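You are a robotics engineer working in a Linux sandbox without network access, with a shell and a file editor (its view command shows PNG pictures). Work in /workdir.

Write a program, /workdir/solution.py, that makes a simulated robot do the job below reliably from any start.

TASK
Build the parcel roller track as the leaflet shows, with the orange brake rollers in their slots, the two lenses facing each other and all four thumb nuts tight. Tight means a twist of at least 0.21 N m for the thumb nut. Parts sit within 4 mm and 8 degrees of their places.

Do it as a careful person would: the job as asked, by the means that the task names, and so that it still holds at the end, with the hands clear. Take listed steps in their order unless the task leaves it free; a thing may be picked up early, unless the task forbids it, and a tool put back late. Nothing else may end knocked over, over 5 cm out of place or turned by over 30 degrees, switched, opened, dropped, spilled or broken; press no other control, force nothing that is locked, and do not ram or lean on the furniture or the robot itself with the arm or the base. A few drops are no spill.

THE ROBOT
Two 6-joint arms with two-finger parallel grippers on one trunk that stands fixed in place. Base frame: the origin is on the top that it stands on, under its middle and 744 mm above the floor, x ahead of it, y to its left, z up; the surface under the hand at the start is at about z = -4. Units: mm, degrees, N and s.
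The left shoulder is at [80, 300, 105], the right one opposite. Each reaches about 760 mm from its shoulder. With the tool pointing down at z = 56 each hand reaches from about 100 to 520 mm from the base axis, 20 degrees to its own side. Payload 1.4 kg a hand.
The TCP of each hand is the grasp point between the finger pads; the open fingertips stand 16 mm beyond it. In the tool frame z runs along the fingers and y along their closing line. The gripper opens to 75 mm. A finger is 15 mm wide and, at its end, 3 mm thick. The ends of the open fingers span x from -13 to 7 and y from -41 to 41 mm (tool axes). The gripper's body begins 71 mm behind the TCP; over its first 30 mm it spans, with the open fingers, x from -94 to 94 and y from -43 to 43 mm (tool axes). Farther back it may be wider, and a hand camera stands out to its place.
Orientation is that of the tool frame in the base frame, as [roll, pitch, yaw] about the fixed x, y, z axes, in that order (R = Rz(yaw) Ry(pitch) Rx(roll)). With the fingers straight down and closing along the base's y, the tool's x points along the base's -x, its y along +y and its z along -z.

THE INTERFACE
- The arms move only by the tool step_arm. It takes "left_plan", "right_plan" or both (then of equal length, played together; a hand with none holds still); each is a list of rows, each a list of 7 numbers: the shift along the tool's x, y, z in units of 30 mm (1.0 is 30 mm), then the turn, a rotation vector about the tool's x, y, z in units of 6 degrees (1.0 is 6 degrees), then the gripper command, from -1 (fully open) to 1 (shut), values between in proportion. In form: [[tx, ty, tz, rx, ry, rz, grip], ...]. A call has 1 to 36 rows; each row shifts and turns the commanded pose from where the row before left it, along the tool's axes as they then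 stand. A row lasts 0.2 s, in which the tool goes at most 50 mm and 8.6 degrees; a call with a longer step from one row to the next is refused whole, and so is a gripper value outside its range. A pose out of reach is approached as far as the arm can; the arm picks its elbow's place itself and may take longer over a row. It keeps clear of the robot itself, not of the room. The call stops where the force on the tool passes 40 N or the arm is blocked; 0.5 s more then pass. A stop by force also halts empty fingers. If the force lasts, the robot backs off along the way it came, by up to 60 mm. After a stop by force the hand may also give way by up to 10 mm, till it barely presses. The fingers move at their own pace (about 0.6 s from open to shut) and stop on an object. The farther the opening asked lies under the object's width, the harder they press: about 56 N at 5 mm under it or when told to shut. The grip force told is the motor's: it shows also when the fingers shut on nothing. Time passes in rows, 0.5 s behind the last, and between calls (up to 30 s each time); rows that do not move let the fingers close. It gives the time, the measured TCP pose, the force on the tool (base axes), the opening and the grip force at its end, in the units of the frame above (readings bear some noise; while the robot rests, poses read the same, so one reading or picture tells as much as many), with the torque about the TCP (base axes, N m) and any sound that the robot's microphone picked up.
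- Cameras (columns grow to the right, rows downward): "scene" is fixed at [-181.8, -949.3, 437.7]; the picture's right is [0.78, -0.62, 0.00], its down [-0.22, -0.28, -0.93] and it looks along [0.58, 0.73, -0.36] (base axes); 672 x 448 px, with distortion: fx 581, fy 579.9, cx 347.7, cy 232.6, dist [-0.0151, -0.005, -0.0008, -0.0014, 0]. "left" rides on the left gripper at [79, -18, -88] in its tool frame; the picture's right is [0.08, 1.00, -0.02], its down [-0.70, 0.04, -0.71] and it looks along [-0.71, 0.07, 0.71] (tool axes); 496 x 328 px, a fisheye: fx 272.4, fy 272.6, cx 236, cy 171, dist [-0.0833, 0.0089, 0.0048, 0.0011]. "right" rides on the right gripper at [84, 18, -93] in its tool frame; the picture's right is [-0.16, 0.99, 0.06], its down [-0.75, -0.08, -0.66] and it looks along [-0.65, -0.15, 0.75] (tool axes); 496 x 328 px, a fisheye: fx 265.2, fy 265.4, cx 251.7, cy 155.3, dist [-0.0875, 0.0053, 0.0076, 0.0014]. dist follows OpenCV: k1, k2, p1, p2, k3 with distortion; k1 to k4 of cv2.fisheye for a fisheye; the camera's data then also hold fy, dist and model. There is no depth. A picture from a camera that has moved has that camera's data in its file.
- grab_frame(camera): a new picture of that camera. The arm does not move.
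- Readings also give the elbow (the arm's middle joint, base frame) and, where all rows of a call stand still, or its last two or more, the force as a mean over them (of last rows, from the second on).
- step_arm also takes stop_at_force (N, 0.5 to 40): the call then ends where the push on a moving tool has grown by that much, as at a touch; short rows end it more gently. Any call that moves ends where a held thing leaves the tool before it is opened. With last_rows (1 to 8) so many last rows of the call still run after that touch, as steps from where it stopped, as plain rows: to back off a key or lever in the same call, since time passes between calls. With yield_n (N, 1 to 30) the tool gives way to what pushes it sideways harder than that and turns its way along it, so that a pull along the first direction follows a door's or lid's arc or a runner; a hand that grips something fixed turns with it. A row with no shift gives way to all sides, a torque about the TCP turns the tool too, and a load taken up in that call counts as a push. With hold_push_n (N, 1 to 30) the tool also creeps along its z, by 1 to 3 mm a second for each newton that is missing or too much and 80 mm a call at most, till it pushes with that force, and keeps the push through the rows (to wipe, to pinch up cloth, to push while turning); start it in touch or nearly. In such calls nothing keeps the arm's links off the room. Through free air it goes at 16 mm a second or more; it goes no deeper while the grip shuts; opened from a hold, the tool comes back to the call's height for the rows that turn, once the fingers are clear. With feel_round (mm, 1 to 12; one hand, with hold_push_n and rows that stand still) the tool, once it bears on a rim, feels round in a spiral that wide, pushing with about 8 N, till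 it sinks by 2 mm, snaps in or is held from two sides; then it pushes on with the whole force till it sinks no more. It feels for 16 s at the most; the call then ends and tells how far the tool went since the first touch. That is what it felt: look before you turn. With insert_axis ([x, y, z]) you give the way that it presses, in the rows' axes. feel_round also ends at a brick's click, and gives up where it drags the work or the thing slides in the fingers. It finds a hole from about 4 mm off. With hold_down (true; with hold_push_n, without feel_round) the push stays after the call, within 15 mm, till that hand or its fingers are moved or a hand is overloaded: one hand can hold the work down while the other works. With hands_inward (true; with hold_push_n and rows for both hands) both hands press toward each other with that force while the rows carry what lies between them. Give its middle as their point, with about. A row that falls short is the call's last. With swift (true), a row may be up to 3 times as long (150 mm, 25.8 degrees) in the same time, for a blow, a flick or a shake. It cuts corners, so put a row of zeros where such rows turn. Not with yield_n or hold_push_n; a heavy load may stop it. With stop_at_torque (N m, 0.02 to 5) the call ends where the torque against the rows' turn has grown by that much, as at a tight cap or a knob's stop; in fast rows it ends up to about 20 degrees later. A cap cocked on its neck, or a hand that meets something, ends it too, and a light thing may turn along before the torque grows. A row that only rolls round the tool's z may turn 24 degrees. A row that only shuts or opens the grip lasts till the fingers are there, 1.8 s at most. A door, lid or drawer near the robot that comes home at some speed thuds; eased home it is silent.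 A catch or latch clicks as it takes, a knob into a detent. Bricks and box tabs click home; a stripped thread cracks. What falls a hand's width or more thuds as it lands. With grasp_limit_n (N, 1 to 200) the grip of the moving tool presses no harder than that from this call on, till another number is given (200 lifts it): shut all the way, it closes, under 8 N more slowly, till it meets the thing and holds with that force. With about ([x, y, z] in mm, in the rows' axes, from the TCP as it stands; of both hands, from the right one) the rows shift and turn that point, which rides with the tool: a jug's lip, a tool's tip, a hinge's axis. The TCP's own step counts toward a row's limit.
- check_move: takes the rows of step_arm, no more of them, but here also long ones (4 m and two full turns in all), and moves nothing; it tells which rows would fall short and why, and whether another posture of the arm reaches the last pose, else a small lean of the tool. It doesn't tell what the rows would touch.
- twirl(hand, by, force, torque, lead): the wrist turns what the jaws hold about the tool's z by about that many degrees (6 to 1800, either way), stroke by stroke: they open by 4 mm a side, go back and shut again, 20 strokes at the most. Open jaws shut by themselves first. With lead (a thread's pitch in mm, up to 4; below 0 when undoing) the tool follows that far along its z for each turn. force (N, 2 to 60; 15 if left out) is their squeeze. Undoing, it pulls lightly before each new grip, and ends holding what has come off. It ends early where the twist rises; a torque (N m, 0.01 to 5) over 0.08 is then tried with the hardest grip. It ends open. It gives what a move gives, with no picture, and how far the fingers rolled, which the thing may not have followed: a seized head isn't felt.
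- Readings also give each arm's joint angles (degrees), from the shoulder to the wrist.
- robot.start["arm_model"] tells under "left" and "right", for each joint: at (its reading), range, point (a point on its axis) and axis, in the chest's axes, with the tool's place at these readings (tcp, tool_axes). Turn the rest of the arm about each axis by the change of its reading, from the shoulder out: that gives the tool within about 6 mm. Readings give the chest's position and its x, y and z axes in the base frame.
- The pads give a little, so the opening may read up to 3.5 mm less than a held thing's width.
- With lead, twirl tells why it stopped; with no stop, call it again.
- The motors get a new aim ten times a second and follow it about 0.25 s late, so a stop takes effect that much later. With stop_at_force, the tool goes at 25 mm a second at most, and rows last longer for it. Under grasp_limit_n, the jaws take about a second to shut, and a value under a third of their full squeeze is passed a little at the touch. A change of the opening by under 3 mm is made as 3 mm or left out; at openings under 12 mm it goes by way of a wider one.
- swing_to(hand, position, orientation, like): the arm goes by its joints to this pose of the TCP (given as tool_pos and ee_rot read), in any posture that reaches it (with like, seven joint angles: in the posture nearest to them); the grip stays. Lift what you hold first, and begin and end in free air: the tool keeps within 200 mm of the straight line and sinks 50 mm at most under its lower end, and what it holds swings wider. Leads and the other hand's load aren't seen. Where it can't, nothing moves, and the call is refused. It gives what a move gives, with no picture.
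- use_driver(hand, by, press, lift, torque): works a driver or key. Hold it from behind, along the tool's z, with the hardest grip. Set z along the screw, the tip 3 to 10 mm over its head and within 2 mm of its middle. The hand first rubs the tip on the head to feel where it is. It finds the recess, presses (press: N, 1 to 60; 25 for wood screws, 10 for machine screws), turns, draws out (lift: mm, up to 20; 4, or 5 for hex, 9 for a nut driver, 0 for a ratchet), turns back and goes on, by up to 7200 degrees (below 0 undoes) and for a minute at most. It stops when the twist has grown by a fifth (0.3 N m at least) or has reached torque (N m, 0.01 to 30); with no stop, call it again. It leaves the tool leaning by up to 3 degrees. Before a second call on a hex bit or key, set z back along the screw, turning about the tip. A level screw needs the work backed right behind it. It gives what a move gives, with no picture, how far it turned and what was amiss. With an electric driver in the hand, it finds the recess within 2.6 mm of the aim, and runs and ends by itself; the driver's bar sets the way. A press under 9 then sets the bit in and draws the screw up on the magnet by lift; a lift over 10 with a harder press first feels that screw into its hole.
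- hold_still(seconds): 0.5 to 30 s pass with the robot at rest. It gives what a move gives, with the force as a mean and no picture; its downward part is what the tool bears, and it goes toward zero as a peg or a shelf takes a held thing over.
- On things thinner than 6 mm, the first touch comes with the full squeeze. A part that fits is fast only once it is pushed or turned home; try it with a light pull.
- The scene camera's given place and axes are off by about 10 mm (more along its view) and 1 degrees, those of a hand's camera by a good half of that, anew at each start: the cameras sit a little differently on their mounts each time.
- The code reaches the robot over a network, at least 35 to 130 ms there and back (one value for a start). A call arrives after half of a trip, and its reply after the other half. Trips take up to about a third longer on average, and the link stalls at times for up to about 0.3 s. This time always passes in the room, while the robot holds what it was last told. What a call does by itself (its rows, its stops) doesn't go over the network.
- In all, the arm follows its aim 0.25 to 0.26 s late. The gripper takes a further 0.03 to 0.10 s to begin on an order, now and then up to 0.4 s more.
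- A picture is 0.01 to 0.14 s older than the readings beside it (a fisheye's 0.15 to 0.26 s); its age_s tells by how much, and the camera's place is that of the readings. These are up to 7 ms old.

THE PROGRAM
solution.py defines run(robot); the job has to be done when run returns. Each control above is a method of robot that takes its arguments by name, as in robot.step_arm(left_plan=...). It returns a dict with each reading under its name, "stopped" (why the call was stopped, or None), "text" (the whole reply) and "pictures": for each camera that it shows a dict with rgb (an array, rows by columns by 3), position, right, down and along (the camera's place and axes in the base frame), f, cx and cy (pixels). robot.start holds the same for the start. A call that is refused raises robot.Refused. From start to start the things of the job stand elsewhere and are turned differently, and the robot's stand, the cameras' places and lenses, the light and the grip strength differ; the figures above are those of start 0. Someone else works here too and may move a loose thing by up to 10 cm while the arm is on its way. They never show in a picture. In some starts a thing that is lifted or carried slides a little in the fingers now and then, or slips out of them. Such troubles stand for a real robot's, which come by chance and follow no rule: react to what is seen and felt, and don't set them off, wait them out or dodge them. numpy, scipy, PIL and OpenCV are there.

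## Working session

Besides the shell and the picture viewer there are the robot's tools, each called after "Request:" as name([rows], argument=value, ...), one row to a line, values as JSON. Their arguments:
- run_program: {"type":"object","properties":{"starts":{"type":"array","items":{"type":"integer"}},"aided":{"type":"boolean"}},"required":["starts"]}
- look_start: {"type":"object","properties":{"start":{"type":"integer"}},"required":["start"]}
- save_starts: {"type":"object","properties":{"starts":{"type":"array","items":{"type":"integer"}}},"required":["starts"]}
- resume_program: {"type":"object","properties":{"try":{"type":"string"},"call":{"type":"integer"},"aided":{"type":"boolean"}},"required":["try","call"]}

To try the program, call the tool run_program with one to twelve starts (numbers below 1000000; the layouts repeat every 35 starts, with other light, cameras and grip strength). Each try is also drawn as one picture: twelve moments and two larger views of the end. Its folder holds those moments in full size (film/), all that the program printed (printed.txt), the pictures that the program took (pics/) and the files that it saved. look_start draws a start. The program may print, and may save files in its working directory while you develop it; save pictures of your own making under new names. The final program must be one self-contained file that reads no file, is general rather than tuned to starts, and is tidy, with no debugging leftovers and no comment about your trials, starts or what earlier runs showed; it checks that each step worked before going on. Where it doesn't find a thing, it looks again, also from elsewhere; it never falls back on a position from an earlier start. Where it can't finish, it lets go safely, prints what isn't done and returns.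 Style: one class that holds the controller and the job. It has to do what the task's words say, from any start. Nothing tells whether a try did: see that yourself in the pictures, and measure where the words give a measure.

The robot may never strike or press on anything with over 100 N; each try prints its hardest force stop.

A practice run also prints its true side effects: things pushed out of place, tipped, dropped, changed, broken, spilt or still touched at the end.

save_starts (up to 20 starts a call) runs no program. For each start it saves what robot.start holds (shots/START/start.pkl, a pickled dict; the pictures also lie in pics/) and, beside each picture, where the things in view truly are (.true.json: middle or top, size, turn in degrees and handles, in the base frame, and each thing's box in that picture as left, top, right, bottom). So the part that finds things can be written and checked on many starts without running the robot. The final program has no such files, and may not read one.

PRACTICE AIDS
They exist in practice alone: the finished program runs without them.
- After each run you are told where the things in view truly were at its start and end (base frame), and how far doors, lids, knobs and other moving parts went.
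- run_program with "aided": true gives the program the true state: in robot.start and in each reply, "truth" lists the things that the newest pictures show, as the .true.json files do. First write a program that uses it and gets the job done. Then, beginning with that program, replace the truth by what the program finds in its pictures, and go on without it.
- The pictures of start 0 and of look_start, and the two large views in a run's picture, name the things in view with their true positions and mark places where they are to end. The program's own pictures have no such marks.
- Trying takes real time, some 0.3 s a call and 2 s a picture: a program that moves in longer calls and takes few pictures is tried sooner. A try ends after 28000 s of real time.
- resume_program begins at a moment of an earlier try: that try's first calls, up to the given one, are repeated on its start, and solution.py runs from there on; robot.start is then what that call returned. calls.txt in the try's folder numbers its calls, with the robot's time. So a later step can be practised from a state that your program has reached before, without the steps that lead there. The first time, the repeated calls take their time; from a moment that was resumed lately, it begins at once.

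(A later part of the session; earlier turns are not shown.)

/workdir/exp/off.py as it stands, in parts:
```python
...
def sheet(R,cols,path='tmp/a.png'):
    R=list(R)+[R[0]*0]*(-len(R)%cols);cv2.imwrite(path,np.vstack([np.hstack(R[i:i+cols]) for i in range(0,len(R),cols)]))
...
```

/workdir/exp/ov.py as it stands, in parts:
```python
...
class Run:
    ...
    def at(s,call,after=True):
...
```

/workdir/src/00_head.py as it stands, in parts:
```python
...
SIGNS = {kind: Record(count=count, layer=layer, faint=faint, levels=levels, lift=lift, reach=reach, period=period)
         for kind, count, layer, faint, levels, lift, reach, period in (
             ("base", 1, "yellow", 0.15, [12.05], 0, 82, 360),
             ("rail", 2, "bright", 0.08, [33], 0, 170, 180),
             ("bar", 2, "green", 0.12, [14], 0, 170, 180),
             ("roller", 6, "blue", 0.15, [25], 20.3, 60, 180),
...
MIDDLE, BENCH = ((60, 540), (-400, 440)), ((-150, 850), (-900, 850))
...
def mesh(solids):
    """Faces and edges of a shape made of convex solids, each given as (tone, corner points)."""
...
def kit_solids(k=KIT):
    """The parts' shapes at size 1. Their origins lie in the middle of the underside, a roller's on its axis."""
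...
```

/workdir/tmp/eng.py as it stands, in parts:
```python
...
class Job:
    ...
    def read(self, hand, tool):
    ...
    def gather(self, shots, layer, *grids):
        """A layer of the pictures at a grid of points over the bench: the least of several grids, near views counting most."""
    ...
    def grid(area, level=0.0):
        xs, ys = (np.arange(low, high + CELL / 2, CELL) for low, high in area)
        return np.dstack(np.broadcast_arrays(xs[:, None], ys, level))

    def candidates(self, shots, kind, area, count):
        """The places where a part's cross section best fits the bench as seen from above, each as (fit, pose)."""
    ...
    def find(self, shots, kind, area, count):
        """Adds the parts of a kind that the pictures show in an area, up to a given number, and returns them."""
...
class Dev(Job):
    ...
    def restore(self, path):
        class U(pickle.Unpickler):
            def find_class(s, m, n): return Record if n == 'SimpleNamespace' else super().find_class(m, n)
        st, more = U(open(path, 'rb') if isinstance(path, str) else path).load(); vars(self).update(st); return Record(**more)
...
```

```bash
cd /workdir; cat src/60_handle.py src/70_job.py dev/common.py dev/full.py
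```

```text
    # ---- Handling

    def set_grip(self, hand, width, wait=True):
        arm = self.arm[hand]
        arm.grip = float(np.clip(1 - 2 * width / FULL_OPENING, -1, 1))
        if wait:
            self.order("step_arm", **{hand + "_plan": [[0] * 6 + [arm.grip]] * 3})

    def shut(self, hand, force=200):
        self.arm[hand].grip = 1.0
        self.order("step_arm", **{hand + "_plan": [[0] * 6 + [1.0]] * 6}, grasp_limit_n=force)

    def go(self, hand, posture):
        """Travels to a posture, with the other arm at rest."""
        self.rest(OTHER[hand])
        self.travel(hand, posture)

    def rest(self, hand):
        if np.abs(self.posture(hand) - REST[hand]).max() > 8:
            self.travel(hand, REST[hand])

    def above(self, hand, tool, most):
        """The posture as high over a tool pose as the arm reaches, up to a given height."""
        postures = self.posture_for(hand, self.eased(hand, np.array([pose([0, 0, lift]) @ tool for lift in np.arange(most, -1, -3)])))
        postures = postures[np.isfinite(postures[:, 0])]
        if not len(postures):
            raise Trouble(f"out of the {hand} arm's reach")
        return postures[0]

    def rise(self, hand, height):
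        self.glide(hand, pose([0, 0, height]) @ self.tool(hand), step=6, free=False)

    def settle(self, hand, goal, point, weights, tolerance, tries, free=True):
        goal = self.eased(hand, goal)
        for _ in range(tries):
            if np.linalg.norm(weights * self.miss(hand, goal, point)) < tolerance:
                break
            self.steer(hand, goal, point, weights, free)

    def confirm(self, hand, part):
        """Looks whether a part that no hand holds is about where it is thought to be."""
        self.look(hand, part)
        if part.parent is self.base:
            self.follow_base(hand)
        if part.share == 0:
            self.look(hand, part)
        if part.share == 0:
            self.lose(part)

    def pick(self, move):
        hand, part, fit = move.hand, move.part, FITS[move.part.kind]
        arm, width = self.arm[hand], fit.width * self.size

        def aim(lift=0.0):
            return pose([0, 0, lift]) @ self.where(part) @ move.take @ move.grip

        gap = np.nan_to_num(self.room(hand, part, aim()[None], width + 8)[0])
        self.set_grip(hand, width + np.clip(4 + gap, 7, 16), wait=False)
        self.go(hand, self.above(hand, aim(), 65))
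        self.confirm(hand, part)
        for _ in range(3):
            self.glide(hand, aim(part.mesh.high[2] * self.size - move.grip[2, 3] + 22))
            self.confirm(hand, part)
            self.settle(hand, aim(self.tool(hand)[2, 3] - aim()[2, 3]), PADS, np.array([0.6, 0.6, 0.3, 0.1, 0.1, 0.3]), 1.0, tries=3)
            self.glide(hand, aim(), step=5, free=False)
            self.settle(hand, aim(), PADS, np.array([1, 1, 0.8, 0.3, 0.3, 0.6]), 1.3, tries=4)
            self.say("at grip", part.share, self.miss(hand, aim(), PADS))  # DEV
            if np.linalg.norm(self.miss(hand, aim(), PADS)[:3]) < 3.5:
                break
        else:
            self.snags.append(aim())
            self.lose(part, "can't be reached by the fingers")
        self.shut(hand)
        self.say("width", arm.width, width)  # DEV
        if not -4.5 < arm.width - width < 4:
            self.lose(part, "isn't gripped squarely")
        self.take_over(move)
        self.rise(hand, 50)
        self.look(hand)
        self.say("held", part.share, self.mean[part.delta])  # DEV

    def take_over(self, move):
        """Lets a part ride on the hand that has shut on it, centred and squared by the pads."""
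        part, meant = move.part, move.grip[:3, :3].T
        found = inverse(self.tool(move.hand)) @ self.where(part) @ self.variants(part.kind)[0]
        turns = rotvec(found[:, :3, :3] @ meant.T)
        off = turns[np.linalg.norm(turns, axis=1).argmin()]
        centre, turn = self.size * np.array([0, 0, FITS[part.kind].height]), rot([0, off[1], 0]) @ meant
        self.attach(part, move.hand, pose(apply(found[0], centre) * (1, 0, 1) - turn @ centre, turn), np.zeros(6))
        self.allow_slip(part, [1, 0.6, 1, 0.7 + 0.2 * abs(off[0]), 1.5, 0.5 + 0.2 * abs(off[2])])
        self.arm[move.hand].held = part
        self.loosen(self.arm[move.hand].bias, [0.6, 0.2, 0.6, 0.5, 0.4, 0.1], keep=0.0)

    def hold(self, move):
        return inverse(self.tool(move.hand)) @ self.where(move.part)

    def aim(self, move, lift):
        """The tool's pose that has the held part so high over its seat."""
        over = pose([0, 0, lift]) @ self.seat_pose(move.seat) @ move.aside @ move.put
        return self.eased(move.hand, over @ inverse(self.hold(move)))

    def ends(self, part):
        return np.outer([-0.92, 0.92], [part.mesh.high[0] * self.size, 0, 0])

    def offsets(self, move):
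        """How far both ends of a part are from where they belong."""
        ends = self.ends(move.part)
        return apply(self.where(move.part), ends) - apply(self.seat_pose(move.seat) @ move.put, ends)

    def pin(self, move):
        """Notes that both ends of the held part are guided by the studs."""
        (frame, slopes), (_, below) = self.frame(move.part), self.frame(self.base)
        rows = [adjoint(pose(-end))[:2] @ (slopes - below) for end in apply(frame, self.ends(move.part))]
        self.observe(np.vstack(rows), -self.offsets(move)[:, :2].ravel(), np.full(4, 0.5))

    def watch(self, move):
        """Brings the free hand to where it sees the held part's nearer end and its seat from the side. Tells whether it could."""
        hand, sight = OTHER[move.hand], self.where(self.arm[move.hand].camera)[:3, 2]
        end = max(apply(self.where(move.part), self.ends(move.part)), key=lambda point: SIDE[hand] * point[1])
        across = np.degrees(np.arctan2(sight[1], sight[0])) + self.random.normal([90, -90], 15)
        return any(self.view([hand], end, distance, 35, across) for distance in (190, 270))

    def line_up(self, move, lift, tolerance, tries, free=True):
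        """Steers the held part to a height over its seat, minding most what the seat leaves least room for."""
        lever = np.radians(move.part.mesh.high[0])
        weights = np.array([1, 1, 0.3, *[max(0.3 * lever, 0.4)] * 2, 0.05 if move.part.kind == "nut" else max(lever, 0.3)])
        self.settle(move.hand, self.aim(move, lift), self.hold(move)[:3, 3], weights, tolerance, tries, free)

    def sunk(self, move, lift, watchers):
        """Whether both ends of the held part have come down to about a height, at once or after another nudge."""
        for nudges in (0, 1):
            self.line_up(move, lift, 0, nudges, free=False)
            for hand in watchers:
                self.look(hand)
            self.show(f"sunk{lift:.0f}", move)  # DEV
            if self.offsets(move)[:, 2].max() < lift + 4:
                return True
        return False

    def engage(self, move, attempt):
        """Lines the held part up over its seat and lowers it till the seat guides it. Tells whether it went in."""
        hand, part = move.hand, move.part
        entry, bottom = FITS[part.kind].entry * self.size, NUT.start * self.size * (part.kind == "nut")
        x, y, across = self.random.normal(0, min(0.3 * attempt, 1), 3)
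        move.aside = pose([x, y, 0], rot([0, 0, across / 5]))
        self.glide(hand, self.aim(move, entry + 9), step=5, free=not attempt)
        self.look(hand)
        self.follow_base(hand)
        self.show("near", move)  # DEV
        if part.kind in (*BEAMS, "stop") and not attempt or attempt % 3 == 2:
            move.watchers = [hand, OTHER[hand]][:1 + self.watch(move)]
            self.show(f"watch{len(move.watchers)}", move)  # DEV
        self.line_up(move, entry + 4, 1.2, 3)
        for watcher in move.watchers:
            self.look(watcher)
        self.line_up(move, entry + 4, 0.8, 6)
        self.show("set", move)  # DEV
        self.line_up(move, entry - 3, 0, 1, free=False)
        self.show("in", move)  # DEV
        for depth in (7, 16)[:1 + (part.kind in BEAMS)]:
            self.glide(hand, self.aim(move, max(entry - depth, bottom)), step=3, free=False)
            if not self.sunk(move, max(entry - depth, bottom), move.watchers):
                return False
        return True

    def bottom_out(self, move):
        """Lowers the part that its seat guides and presses it home. Tells whether it went all the way down."""
        hand, bottom = move.hand, NUT.start * self.size * (move.part.kind == "nut")
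        if move.part.kind in BEAMS:
            self.pin(move)
        move.aside = np.eye(4)
        for push, tolerance in ((4, 2.5), (8, 3), (14, 4)):
            self.glide(hand, self.aim(move, bottom - 2), step=5, free=False)
            self.follow(hand, [self.posture(hand)], rest=3, free=False, push=push)
            self.look(hand)
            self.show("down", move)  # DEV
            heights = self.offsets(move)[:, 2] - bottom
            if heights.mean() < tolerance and heights.max() < tolerance + 2:
                return True
        return False

    def let_go(self, move):
        hand, part, width = move.hand, move.part, FITS[move.part.kind].width * self.size
        gap = np.nan_to_num(self.room(hand, part, self.tool(hand)[None], width)[0])
        self.arm[hand].held = None
        self.set_grip(hand, width + np.clip(gap + 1, 4, 12))
        height = NUT.start * (part.kind == "nut" and move.seat.parent is not None)
        self.attach(part, move.seat.parent, pose([0, 0, height]) @ move.seat.local, np.zeros(6))
        self.doubt(part, 1.5)
        self.rise(hand, 55)
        self.confirm(hand, part)

    def set_down(self, move):
        """Leaves the held part on the bench."""
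        self.go(move.hand, self.above(move.hand, self.aim(move, 0), 45))
        self.look(move.hand)
        self.glide(move.hand, self.aim(move, 8), step=6)
        self.glide(move.hand, self.aim(move, -2), step=3, free=False)
        self.let_go(move)

    def place(self, move):
        """Puts the held part into its seat. What sits on the studs isn't lifted again, since it would jam."""
        hand, part, seat = move.hand, move.part, move.seat
        self.go(hand, self.above(hand, self.aim(move, FITS[part.kind].entry * self.size), 30))
        self.look(hand)
        self.follow_base(hand)
        self.show("hover", move)  # DEV
        for attempt in range(9):
            placed = self.engage(move, attempt) and (self.bottom_out(move) or part.kind in BEAMS)
            self.doubt(self.base, 0.4)
            if placed:
                break
        else:
            self.snags.append(self.aim(move, 0))
            raise Trouble(f"the {part.kind} doesn't go in")
        self.let_go(move)
        self.say("after", attempt, part.share, self.mean[part.delta], "base", self.mean[self.base.delta])  # DEV
        seat.part = part
        if part.kind != "nut":
            self.inspect(seat)
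            seat.done = True

    def inspect(self, seat):
        """Makes sure that a part sits in its seat, looking from more sides while that is in doubt. If not, it counts as loose."""
        part, ends = seat.part, self.ends(seat.part)
        for bearing in (-50, 50, 0, 180, None):
            if np.abs(apply(self.where(part), ends) - apply(self.seat_pose(seat), ends)).max() < 3.3:
                return
            if bearing is not None:
                middle = self.where(part)[:3, 3]
                self.view(self.nearer(middle), middle, 200, 40, [bearing], part)
                self.say("inspect", part.share, self.mean[part.delta])  # DEV
        self.attach(part, None, pose([0, 0, -self.bench]) @ self.where(part), np.ones(6))
        seat.part, seat.done = None, False
        raise Trouble(f"the {part.kind} doesn't sit right")

    # ---- Screwing

    def plan_strokes(self, seat):
        """The hand, the grip and the run of clockwise angles that turn a nut farthest in one go."""
        (grips, awkward), yaws, options = self.grips("nut"), np.arange(0, -360, -5), []
        tools = self.seat_pose(seat) @ np.array([pose(turn=rot([0, 0, yaw])) for yaw in yaws]) @ grips[:, None]
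        for hand, number in product(HANDS, np.flatnonzero(awkward < 1)):
            blocked = np.flatnonzero(np.tile(self.effort(hand, seat.part, tools[number], 12, NUT.spare) > 7, 2))
            first, count = blocked[np.diff(blocked).argmax()] + 1, np.diff(blocked).max() - 1
            options.append((count - 6 * awkward[number], hand, grips[number], -5.0 * np.arange(first, first + count)))
        _, hand, grip, run = max(options, key=lambda option: option[0])
        if len(run) < 10:
            raise Trouble("no hand can turn the nut")
        return hand, grip, run

    def wrench(self, hand, postures):
        """Turns on in small steps with a hard grip while the twist rises. Tells whether the nut is tight."""
        self.shut(hand)
        shift = self.arm[hand].joints - self.posture(hand)
        for step, posture in enumerate(postures[1:] - postures[0] + self.posture(hand)):
            self.send(hand, posture[None] + shift + 0.8 * FRICTION * np.clip((posture - self.posture(hand)) / 0.2, -1, 1))
            twist = abs(self.reply[hand + "_torque"][2])
            self.say("wrench", self.reply[hand + "_torque"], self.reply[hand + "_ft_force"], posture - self.posture(hand))  # DEV
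            if twist > NUT.tight or step > 3 and twist < NUT.snug:
                break
        return twist > NUT.tight

    def tighten(self, seat):
        """Runs a nut down its stud in strokes, with a grip so light that it slips before the thread is harmed."""
        nut, (hand, grip, run) = seat.part, self.plan_strokes(seat)
        opening, turned, snug = FITS["nut"].width * self.size + NUT.spare, 0.0, False
        self.say("== strokes", hand, grip[:3, 2], run[[0, -1]])  # DEV

        def height():
            return self.where(nut)[2, 3] - self.seat_pose(seat)[2, 3]

        def tools(yaws):
            lift = np.clip(height(), 0, NUT.start * self.size)
            return self.seat_pose(seat) @ np.array([pose([0, 0, lift], rot([0, 0, yaw])) for yaw in yaws]) @ grip

        def path(yaws):
            postures = self.posture_for(hand, self.eased(hand, tools(yaws)))
            return postures[np.isfinite(postures[:, 0])]

        self.set_grip(hand, opening, wait=False)
        self.go(hand, self.above(hand, tools(run)[0], 40))
        self.confirm(hand, nut)
        self.glide(hand, tools(run)[0], step=5)
        while not seat.done and turned < 2 * 360 * NUT.start / NUT.pitch:
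            self.settle(hand, tools(run)[0], PADS, np.array([1, 1, 0.7, 0.2, 0.2, 0.05]), 1.2, tries=3)
            if snug or height() < 1.5:
                seat.done = self.wrench(hand, path(np.arange(run[0], run[-1], -2.5)[:30]))
            if not seat.done:
                self.shut(hand, NUT.squeeze)
                first = np.linalg.norm(tools(run)[:, :3, 0] - self.tool(hand)[:3, 0], axis=1).argmin()
                stroke = np.linspace(run[first], run[-1], int((run[first] - run[-1]) / 7.5) + 2)
                snug = not self.follow(hand, path(stroke[1:]), rest=0, free=False, push=2, stop_at_torque=NUT.snug)
                turned += run[0] - run[-1]
                self.say("stroke", snug, turned, self.miss(hand, tools(run)[-1], PADS), self.arm[hand].width)  # DEV
            self.follow(hand, [self.posture(hand)], rest=0, free=False)
            self.set_grip(hand, opening)
            if not seat.done:
                last = np.linalg.norm(tools(run)[:, :3, 0] - self.tool(hand)[:3, 0], axis=1).argmin()
                self.follow(hand, path(np.linspace(run[last], run[0], int((run[0] - run[last]) / 7.5) + 2)), free=False)
                self.anchor(hand, self.arm[hand].aim)
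            self.loosen(nut.delta, [0, 0, 0.7, 0, 0, 0])
            self.doubt(self.base, 0.2)
            self.confirm(hand, nut)
            self.say("  nut", nut.share, height(), self.mean[self.base.delta])  # DEV
        self.rise(hand, 45)
        if not seat.done:
            raise Trouble("a nut doesn't get tight")

    # ---- The job

    def advance(self, step):
        """Does the next piece of work of one of the leaflet's steps."""
        seats = [seat for seat in step if not seat.done]
        kind = seats[0].kind
        seats = [seat for seat in seats if seat.kind == kind]
        for seat in seats:
            if seat.part:
                self.tighten(seat)
                return
        if len(self.loose(kind)) < len(seats):
            self.search_for(kind, len(seats) - len(self.loose(kind)))
        if not self.loose(kind):
            raise Trouble(f"no {kind} is seen")
        if kind in BLOCKS:
            self.face_lens(self.loose(kind)[0])
        move = self.next_move(seats)
        self.say("==", kind, move.hand, move.cost, move.grip[:3, 2], move.grip[:3, 3], self.where(move.part)[:2, 3], "to", move.seat.local[:2, 3], bool(move.seat.parent), "t", self.reply["t"])  # DEV
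        self.pick(move)
        if move.seat.parent:
            self.place(move)
        else:
            self.set_down(move)

    def free_hands(self):
        """Sets down whatever the hands hold, opens them and lifts them clear."""
        for hand, arm in self.arm.items():
            if part := arm.held:
                self.rise(hand, 45)
                for spot in islice(self.spots(part), 60):
                    moves = [Record(hand=hand, part=part, seat=spot, put=put, aside=np.eye(4)) for put in self.variants(part.kind)[0]]
                    costs = self.effort(hand, part, np.array([self.aim(move, 0) for move in moves]), 25, 8)
                    if costs.min() < 6:
                        self.set_down(moves[costs.argmin()])
                        self.lose(part, "was set down, to be taken afresh")
            elif self.tool(hand)[2, 3] < 110:
                self.set_grip(hand, arm.width + 7)
                self.rise(hand, 50)

    def build(self):
        """Works through the leaflet. After a mishap it frees the hands and takes the work up again, as long as that gets on."""
        mishaps, most = 0, 0
        while mishaps < 12:
            try:
                if self.steps:
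                    self.free_hands()
                else:
                    self.survey()
                for step in self.steps:
                    while not all(seat.done for seat in step):
                        self.checkpoint(step[0].kind)  # DEV
                        self.advance(step)
                return
            except (Trouble, self.robot.Refused) as trouble:
                self.say("TROUBLE", trouble)  # DEV
                print("Mishap:", trouble)
                done = sum(seat.done for seat in sum(self.steps, []))
                mishaps, most = 1 + mishaps * (done <= most), max(done, most)

    def finish(self):
        """Takes the hands away and tells what isn't done."""
        for action in (self.free_hands, lambda: self.rest("left"), lambda: self.rest("right")):
            with suppress(Trouble, self.robot.Refused):
                action()
        undone = [seat.kind for seat in sum(self.steps, []) if not seat.done] if self.steps else ["everything"]
        print("Not done: " + ", ".join(undone) if undone else "The track is built.")


import pickle, time, traceback, sys, os
np.set_printoptions(precision=2, suppress=True, linewidth=200)
KN = {'track base': 'base', 'slotted rail': 'rail', 'guide bar': 'bar', 'roller': 'roller', 'brake roller': 'brake', 'end stop': 'stop', 'light sensor': 'sensor', 'reflector': 'reflector', 'thumb nut': 'nut'}


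OUT = [sys.stdout]


class Spy:
    def __init__(s, robot):
        s.r, s.start, s.Refused, s.log, s.truth = robot, robot.start, robot.Refused, [], robot.start.get('truth')

    def __getattr__(s, name):
        def f(**k):
            try: r = getattr(s.r, name)(**k)
            except s.Refused as e:
                s.log.append((name, k, str(e))); print(len(s.log), 'REFUSED', name, str(e)[:200]); raise
            s.log.append((name, k, {a: b for a, b in r.items() if a != 'pictures'})); s.truth = r.get('truth', s.truth); s.last = r
            extra = {a: b for a, b in r.items() if b is not None and not a.startswith(('left_', 'right_', 'chest')) and a not in ('t', 'text', 'pictures', 'truth') and 'allow a turn' not in a and 'stopped in' not in a}
            if extra and name != 'grab_frame': print(len(s.log), 'EXTRA', name, str(extra)[:300], file=OUT[0], flush=True)
            return r
        return f


class Dev(Job):
    def __init__(self, robot):
        self.notes = []; self.out = open('say.txt', 'w') if hasattr(robot, 'step_arm') else sys.stdout; OUT[0] = self.out
        if 'CP' in globals(): self.robot = Spy(robot); self.reply = robot.start
        else: super().__init__(Spy(robot))

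    def note(self, what, **k): self.notes.append(dict(what=what, call=len(self.robot.log), tag=getattr(self, 'tag', ''), **k))
    def say(self, *a): print(len(self.robot.log), *[round(x, 2) if isinstance(x, float) else x for x in a], file=self.out, flush=True)
    def checkpoint(self, name, **more):
        import types
        class P(pickle.Pickler):
            def reducer_override(s, o): return (types.SimpleNamespace, (), vars(o)) if isinstance(o, Record) else NotImplemented
        n = len(self.robot.log) + getattr(self, 'n0', 0)
        with open(f'cp_{n:04d}_{name}.pkl', 'wb') as f: P(f).dump(({k: v for k, v in vars(self).items() if k not in ('robot', 'out', 'notes', 'album', 'reply', 'trials')} | dict(n0=n), more))
    def restore(self, path):
        class U(pickle.Unpickler):
            def find_class(s, m, n): return Record if n == 'SimpleNamespace' else super().find_class(m, n)
        st, more = U(open(path, 'rb') if isinstance(path, str) else path).load(); vars(self).update(st); return Record(**more)
    def report(self, *a): pass
    def show(self, what, m):
        (F, sl), bs = self.frame(m.part), self.frame(self.base)[1]
        M = np.array([adjoint(pose(-p))[:2] @ (sl - bs) for p in apply(F, self.ends(m.part))]); sd = np.sqrt(np.einsum('pij,jk,pik->p', M, self.cov, M))
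        self.say(what, self.offsets(m).ravel().round(1), 'sd', sd.max().round(1), 'sh', np.array([m.part.share or 0, self.base.share or 0]), self.mean[m.part.delta].round(1), self.mean[self.arm[m.hand].bias][[0, 2, 4]].round(1), self.reply.get(m.hand + '_ft_force', ''))
    def snap(self, hand):
        s = super().snap(hand); self.note('snap', hand=hand, mean=self.mean.copy(), held=[a.held and [p is a.held for p in self.parts].index(True) for a in self.arm.values()], stance=[x[:3] for x in s.stance], widths=[a.width for a in self.arm.values()], parts=[(p.kind, 'base' if p.parent is self.base and p is not self.base else p.parent, p.local, p.delta) for p in self.parts]); return s
    def look(self, hand, *a):
        s = super().look(hand, *a); self.notes[-1].update(after=self.mean.copy(), shares=[p.share for p in self.parts], points=[p.points for p in self.parts]); return s
    def save(self): pickle.dump(dict(log=self.robot.log, notes=self.notes, start={a: b for a, b in self.robot.start.items() if a != 'pictures'}), open('rec.pkl', 'wb'))


def run(robot):
    j = Dev(robot)
    try: main(j)
    except Exception: traceback.print_exc(file=sys.stdout)
    j.save()
def main(j):
    if 'CP' in globals(): j.restore(CP)
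    t=time.time();j.build();j.finish();j.checkpoint('end');j.say('real',time.time()-t,'cpu',time.process_time())
```

```bash
cd /workdir; cat exp/t11.py; echo ------; cat exp/t16.py; echo -----; cat exp/off.py; echo ----; cat exp/sum.py; cat tools/ed.py
```

```text
from off import *
def f(st):
    j,shots=calibrated(st);T=things(st);t0=time.time();out=[];j.find_leaflets(shots)
    for k in sys.argv[1:] or ['rail','bar','roller','brake','sensor','reflector','stop','nut']:
        n=SIGNS[k].count;F=j.find(shots,k,BENCH,n);tr=[t['centre'][:2] for t in T if KN[t['name']]==k]
        e=max([rel_err(j,T,p) for p in F],default=-1)
        R=sorted(j.trials,key=lambda t:-t[0]);out.append(f"{k[:3]}{len(F)} e{e:.0f} "+'/'.join(f'{t[2]:.2f}*{t[0]/t[2]:.2f}'.replace('0.','.') for t in R[n-1:n+1]))
    print(st,' | '.join(out),round(time.time()-t0),flush=True)
    j.find_racks(shots);os.chdir('tmp');j.checkpoint(f'all{st}');os.chdir('..')
    return topview(j,shots,st)
sheet(par(f,SV),3)
------
from off import *
def f(st):
    j,shots=surveyed(st);j.say=lambda*a:0;j.find_racks(shots,j.find_leaflets(shots));t0=time.time();out=[]
    j.extent=np.array([j.where(p)[:2,3] for p in j.parts]+[a.foot[:2] for a in j.arm.values()])
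    for step in j.seats((4,6)):
        o=[]
        while step:
            try: m=j.next_move([s for s in step if s.kind==step[0].kind])
            except Trouble:
                k=step[0].kind;print(st,k,[(j.where(p)[:2,3].round().tolist(),j.ways(p,j.where(p),taking=True).costs.min(1)) for p in j.loose(k)],'put',j.ways_in(j.loose(k)[0],step[0]).costs.min(1))
                o.append('XXX');step.pop(0);continue
            t=np.degrees(np.arccos(-m.grip[2,2]));o.append(f'{m.hand[0]}{m.cost:.0f}'+(f'/{t:.0f}' if t>20 else '')+('' if m.seat.parent else '>'));j.attach(m.part,m.seat.parent,m.seat.local,[0]*6)
            if m.seat.parent: step.remove(m.seat)
        out.append(' '.join(o))
    T=things(st);L=[(p.sides.round(1),[round(wrap(t['yaw']+(90 if p.kind=='sensor' else -90)-y)/90)%4 for t in T if KN[t['name']]==p.kind]) for p,y in [(p,yaw_of(k.where(p))) for k in [surveyed(st)[0]] for p in k.parts if p.kind in BLOCKS]] if 'lens' in sys.argv else ''
    print(f'{st:2d}',' | '.join(out),round(time.time()-t0),*[f'{a}{b}' for a,b in L],flush=True)
par(f,[int(a) for a in sys.argv[1:] if a.isdigit()] or SV)
-----
import glob,pickle,sys
_s=''.join(open(f).read() for f in sorted(glob.glob('src/*.py')))+open('dev/common.py').read()+open('dev/aid.py').read()
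open('tmp/eng.py','w').write(_s);exec(compile(_s,'tmp/eng.py','exec'))
def job(st): return Dev(Record(start=pickle.load(open(f'shots/{st}/start.pkl','rb')),Refused=KeyError))
def things(s):
    import json;best=[]
    for c in ('scene','left','right'):
        for t in json.load(open(f'shots/{s}/pics/000_{c}.true.json'))['things']:
            if not any(b['name']==t['name'] and b['centre']==t['centre'] for b in best): best.append(t)
    return best
def load_pic(path):
    import json;d=json.load(open(path.replace('.png','.json')));d=d.get('camera_data',d);d['rgb']=cv2.imread(path)[...,::-1];return d
def shot_of(j,path,width=None):
    h='left' if 'left' in path else 'right';p=load_pic(path)
    if width is not None:j.arm[h].width=width
    j.read(h,j.camera_pose(p)@inverse(j.arm[h].camera.local));return j.develop(h,p)
SV=[0,1,4,6,8,10,13,14,15,16,18,23]
def album(st,run='021'):
    al,start=pickle.load(open(glob.glob(f'runs/{run}_start{st}/album.pkl')[0],'rb'));j=Dev(Record(start=start,Refused=KeyError));shots=[]
    for h,p,T,W in al:
        for o in HANDS: j.arm[o].width=W[o];j.read(o,T[o])
        shots.append(s:=j.develop(h,p));s.layers={k:v.astype(np.float16) for k,v in s.layers.items()}
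    return j,shots
def calibrated(st):
    j,shots=album(st);H={h:j.arm[h].hull for h in HANDS};j.restore(f'tmp/cp_0000_cal{st}.pkl')
    for h in HANDS:j.arm[h].hull=H[h];j.arm[h].bias=j.unknowns(np.zeros(6))
    j.prepare(shots)
    return j,shots
def par(f,L):
    from multiprocessing import Pool
    cv2.setNumThreads(1)
    return list(Pool(2).imap(f,L))
def surveyed(st,name='all'):
    j,shots=album(st);H={h:j.arm[h].hull for h in HANDS};j.restore(f'tmp/cp_0000_{name}{st}.pkl')
    for h in HANDS:j.arm[h].hull=H[h]
    j.prepare(shots)
    return j,shots
def topview(j,shots,label='',level=0.0):
    for s in shots:
        for k in range(3): s.layers[k]=np.ascontiguousarray(s.layers['rgb'][...,k])
    im=np.dstack([j.gather(shots,k,j.grid(BENCH,level)) for k in (2,1,0)])
    im=(np.clip(im/200,0,1)**.8*255).astype(np.uint8).copy()
    for p,F in j.scenery():
        if p.parent in HANDS: continue
        c=apply(F,j.scale_of(p)*p.mesh.corners)[:,:2];c=((c-[BENCH[0][0],BENCH[1][0]])/CELL)[:,::-1]
        cv2.polylines(im,[cv2.convexHull(np.round(c).astype(np.int32))],True,(255,0,255),1)
    im=im[::-1,::-1].copy();cv2.putText(im,str(label),(5,20),0,.7,(0,255,255),2);return im
def sheet(R,cols,path='tmp/a.png'):
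    R=list(R)+[R[0]*0]*(-len(R)%cols);cv2.imwrite(path,np.vstack([np.hstack(R[i:i+cols]) for i in range(0,len(R),cols)]))
def rel_err(j,T,p):
    b=[t for t in T if t['name']=='track base'][0];Bt=pose([*b['centre'][:2],0],rot([0,0,b['yaw']]))
    tr=[apply(inverse(Bt),t['centre'])[:2] for t in T if KN[t['name']]==p.kind];q=(inverse(j.where(j.base))@j.where(p))[:2,3]
    return min([np.linalg.norm(q-c) for c in tr],default=-1)
----
# per-run digest of say.txt: kind[hand] seconds, attempts, jumps of the held part
import sys,re,glob,numpy as np
for d in sorted(sum((glob.glob(f'runs/{a}*') for a in sys.argv[1:]),[])):
    L=open(d+'/say.txt').read().splitlines();out=[];last=None;t0=None
    if len(L)<3: continue
    for l in L:
        w=l.split()
        if len(w)<2: continue
        if w[1]=='==' and w[2]!='strokes':
            t=float(w[-1]);out.append(f'{w[2][:3]}');last=None
        elif w[1]=='after':
            if w[2]!='0': out[-1]+=f'*{w[2]}@{w[0]}'
        elif w[1]=='TROUBLE':
            m=f"!{' '.join(w[2:])[4:34]}"
            if not out or m not in out[-1]: out.append(f'{w[0]}{m}!')
        elif w[1] in('inspect','BASE'): out[-1]+=f'({w[1]}@{w[0]})'
        elif w[1]=='held' or ' sd ' in l:
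            B=re.findall(r'\[([^\]]*)\]',l);v=np.array(B[0 if w[1]=='held' else 2].split(),float)
            dv=v-(0 if last is None else last);last=v
            if np.abs(dv).max()>2.5: out[-1]+=f"<{w[0]}{w[1]} {' '.join(f'{x:.0f}' for x in dv[[0,1,2,4]]+0.0).replace('-0','0')}>"
    print(d[5:],' '.join(out)[:1500],L[-1][:40]);print()
def sub(path,*pairs):
    path='src/'+path if '/' not in path else path
    s=open(path).read()
    for a,b in zip(pairs[::2],pairs[1::2]):
        assert s.count(a)==1,(path,s.count(a),a[:70]);s=s.replace(a,b)
    open(path,'w').write(s)
def span(path,a,b,new):
    """replace from a up to (not including) b; b None = end"""
    path='src/'+path if '/' not in path else path
    s=open(path).read();assert s.count(a)==1,(path,s.count(a),a);i=s.index(a);k=len(s) if b is None else s.index(b,i+1)
    open(path,'w').write(s[:i]+new+s[k:])
```

```bash
cd /workdir; cat exp/ov.py; grep -n "TROUBLE" runs/024_start114/say.txt | head -20; tail -5 runs/024_start114/say.txt; ls runs/024_start114/*.pkl | tail -8
```

```text
# overlay viewer: ov.py run cols zoom call call ... (calls: nearest picture at or before; a-b ranges); env RAW=1 no overlay
exec(open('exp/off.py').read())
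import os
class Run:
    def __init__(s,run):
        s.dir='runs/'+run;s.r=pickle.load(open(s.dir+'/rec.pkl','rb'));s.snaps=[n for n in s.r['notes'] if n['what']=='snap']
        cps=sorted(glob.glob(s.dir+'/cp_*.pkl'));st=int(run.split('start')[1].split('_')[0])
        s.j=j=Dev.__new__(Dev);j.notes=[];j.out=sys.stdout;j.robot=Record(log=[]);j.restore(cps[0]);j.reply={}
        for a in j.arm.values(): a.bias=getattr(a,"bias",slice(-6,None))
        s.pics=sorted((p for p in glob.glob(s.dir+'/pics/*.png') if not os.path.basename(p).startswith('000')),key=lambda p:int(os.path.basename(p).split('_')[0]))
        j.meshes={k:mesh(v) for k,v in kit_solids().items()};j.report=lambda *a:None
    def at(s,call,after=True):
        k=max(i for i,n in enumerate(s.snaps) if n['call']<=call);n=s.snaps[k];j=s.j
        j.parts=[]
        for kind,par_,local,delta in n['parts']:
            j.parts.append(Record(kind=kind,parent=j.parts[0] if par_=='base' else par_,local=local,delta=delta,mesh=j.meshes[kind],share=None,sides=np.zeros(4)))
        j.base=j.parts[0];m=n.get('after',n['mean']) if after else n['mean']
        m=np.append(m,np.zeros(6));j.mean=m.copy();j.cov=n['cov'].astype(float) if 'cov' in n else np.eye(len(m))*1e-4
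        for (h,a),x,w in zip(j.arm.items(),n['stance'],n['widths']): a.joints,a.sag,a.play=x;a.width=w;a.fingers.mesh=finger_mesh(round(w))
        path=s.pics[k-len(s.snaps)];assert n['hand'] in path
        s.note=n;return j.develop(n['hand'],load_pic(path))
if __name__=='__main__' and 'ov.py' in sys.argv[0]:
    R=Run(sys.argv[1]);cols,z=int(sys.argv[2]),float(sys.argv[3]);ims=[]
    calls=[]
    for a in sys.argv[4:]:
        calls+=[n['call'] for n in R.snaps if int(a.split('-')[0])<=n['call']<=int(a.split('-')[1])] if '-' in a else [int(a)]
    for c in calls:
        sh=R.at(c)
        if os.environ.get('RAW'): R.j.parts=[];R.j.furniture=[]
        R.j.furniture=[];im=draw(R.j,sh,z)[::-1,::-1].copy();cv2.putText(im,f"{R.note['call']} {sh.hand}",(4,16),0,.55,(0,255,255),1);ims.append(im)
    sheet(ims,cols)
147:470 TROUBLE the roller doesn't go in
148:479 TROUBLE the roller was set down, to be taken afresh
278:894 TROUBLE the nut can't be reached by the fingers
283:936 TROUBLE the nut can't be reached by the fingers
288:972 TROUBLE the nut can't be reached by the fingers
293:1009 TROUBLE the nut can't be reached by the fingers
298:1050 TROUBLE the nut can't be reached by the fingers
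303:1087 TROUBLE the nut can't be reached by the fingers
308:1123 TROUBLE the nut can't be reached by the fingers
313:1165 TROUBLE the nut can't be reached by the fingers
318:1201 TROUBLE the nut can't be reached by the fingers
323:1238 TROUBLE the nut can't be reached by the fingers
436:1590 TROUBLE the nut isn't where it should be
580:2029 TROUBLE the stop doesn't go in
581:2040 TROUBLE the stop was set down, to be taken afresh
582:2131 TROUBLE no stop is seen
583:2211 TROUBLE no hand can bring the stop to its place
584:2211 TROUBLE no hand can bring the stop to its place
585:2211 TROUBLE no hand can bring the stop to its place
586:2211 TROUBLE no hand can bring the stop to its place
2211 TROUBLE no hand can bring the stop to its place
2211 TROUBLE no hand can bring the stop to its place
2211 TROUBLE no hand can bring the stop to its place
2211 TROUBLE no hand can bring the stop to its place
2211 real 7148.56 cpu 371.53
runs/024_start114/cp_1772_reflector.pkl
runs/024_start114/cp_1793_reflector.pkl
runs/024_start114/cp_1829_reflector.pkl
runs/024_start114/cp_2040_reflector.pkl
runs/024_start114/cp_2131_reflector.pkl
runs/024_start114/cp_2211_end.pkl
runs/024_start114/cp_2211_reflector.pkl
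runs/024_start114/rec.pkl
```

```bash
cd /workdir; cat > exp/w1.py <<'E'
exec(open('exp/ov.py').read())
R=Run('024_start114');j=R.j
calls=[n['call'] for n in R.snaps if 2040<n['call']<=2131];print(calls)
shots=[R.at(c) for c in calls]
j.restore(R.dir+'/cp_2040_reflector.pkl');j.meshes={k:mesh(v) for k,v in kit_solids().items()}
print(j.last_seen)
x,y,_=j.last_seen['stop']
for S,area in ((shots[:3],[(m-330,m+330) for m in (x,y)]),(shots[3:],BENCH)):
  for lift in (5.7,0):
    SIGNS['stop'].lift=lift;st=(j.mean,j.cov,list(j.parts))
    j.find(S,'stop',area,1);print(lift,[(round(float(t[0]),2),round(float(t[2]),2),t[1][:2,3].round().tolist()) for t in j.trials]);j.mean,j.cov,j.parts=st
sheet([s.layers['rgb'].clip(0,255).astype(np.uint8)[::-1,::-1,::-1] for s in shots[:3]],3)
E
OMP_NUM_THREADS=1 python3 exp/w1.py
```

```text
[2043, 2046, 2049, 2054, 2057, 2060, 2063, 2066, 2070, 2073, 2076, 2079, 2082, 2085, 2088, 2094, 2097, 2100, 2103, 2106, 2110, 2113, 2116, 2119, 2122, 2125, 2128]
{'stop': array([ 365.47, -275.96,    1.67])}
5.7 [(0.12, 0.4, [348.0, -598.0]), (0.0, 0.31, [198.0, -216.0])]
0 [(0.0, 0.31, [198.0, -216.0]), (0.0, 0.3, [348.0, -598.0])]
5.7 [(0.04, 0.4, [132.0, 392.0]), (0.05, 0.37, [-40.0, 570.0]), (0.0, 0.36, [302.0, -722.0]), (0.05, 0.36, [315.0, -605.0]), (0.07, 0.35, [698.0, -325.0]), (0.0, 0.35, [270.0, -578.0]), (0.0, 0.34, [398.0, -332.0])]
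0 [(0.04, 0.4, [132.0, 392.0]), (0.05, 0.37, [-40.0, 570.0]), (0.0, 0.36, [302.0, -722.0]), (0.11, 0.35, [698.0, -325.0]), (0.0, 0.35, [315.0, -605.0]), (0.0, 0.35, [270.0, -578.0]), (0.0, 0.34, [398.0, -332.0])]
```

View /workdir/tmp/a.png

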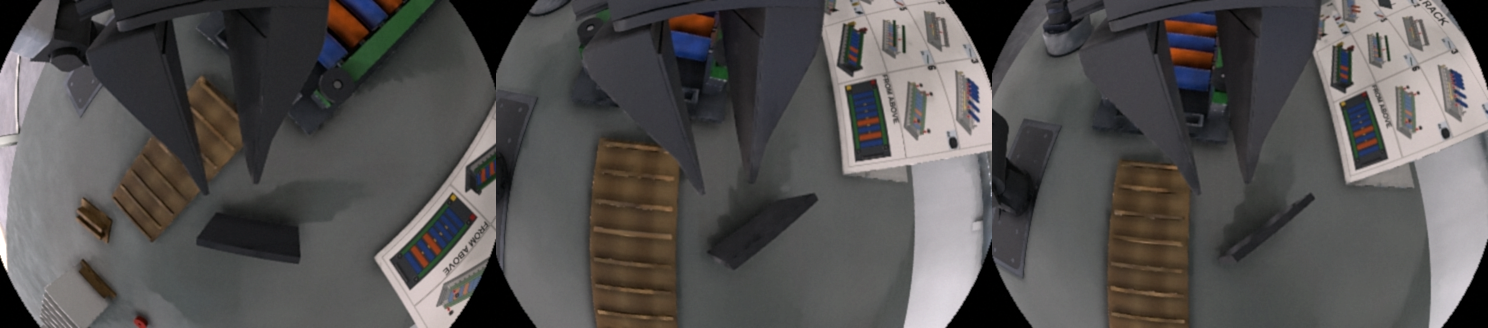

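```bash
cd /workdir; cat >> exp/w1.py <<'E'
S=shots[:3];area=[(m-330,m+330) for m in (x,y)]
seen=j.gather(S,'dark',*(j.grid(area,l*j.size) for l in (32,52,72)))
g=j.gather
j.gather=lambda s,l,*G: g(s,l,*G) if l!='orange' else g(s,l,*G)*0+1
print([(round(float(f),2),p[:2,3].round().tolist()) for f,p in j.candidates(S,'stop',area,4)])
print([(round(float(f),2),p[:2,3].round().tolist()) for f,p in j.candidates(shots[3:],'stop',BENCH,6)])
cv2.imwrite('tmp/a.png',cv2.resize((seen*200+100).clip(0,255).astype(np.uint8),None,fx=2,fy=2))
E
OMP_NUM_THREADS=1 python3 exp/w1.py | tail -2
```

```text
[(0.49, [348.0, -598.0]), (0.41, [368.0, -276.0]), (0.34, [148.0, -188.0]), (0.3, [273.0, -186.0])]
[(0.62, [-40.0, 570.0]), (0.61, [302.0, -722.0]), (0.58, [698.0, -325.0]), (0.58, [270.0, -578.0]), (0.56, [398.0, -332.0]), (0.56, [738.0, -475.0])]
```

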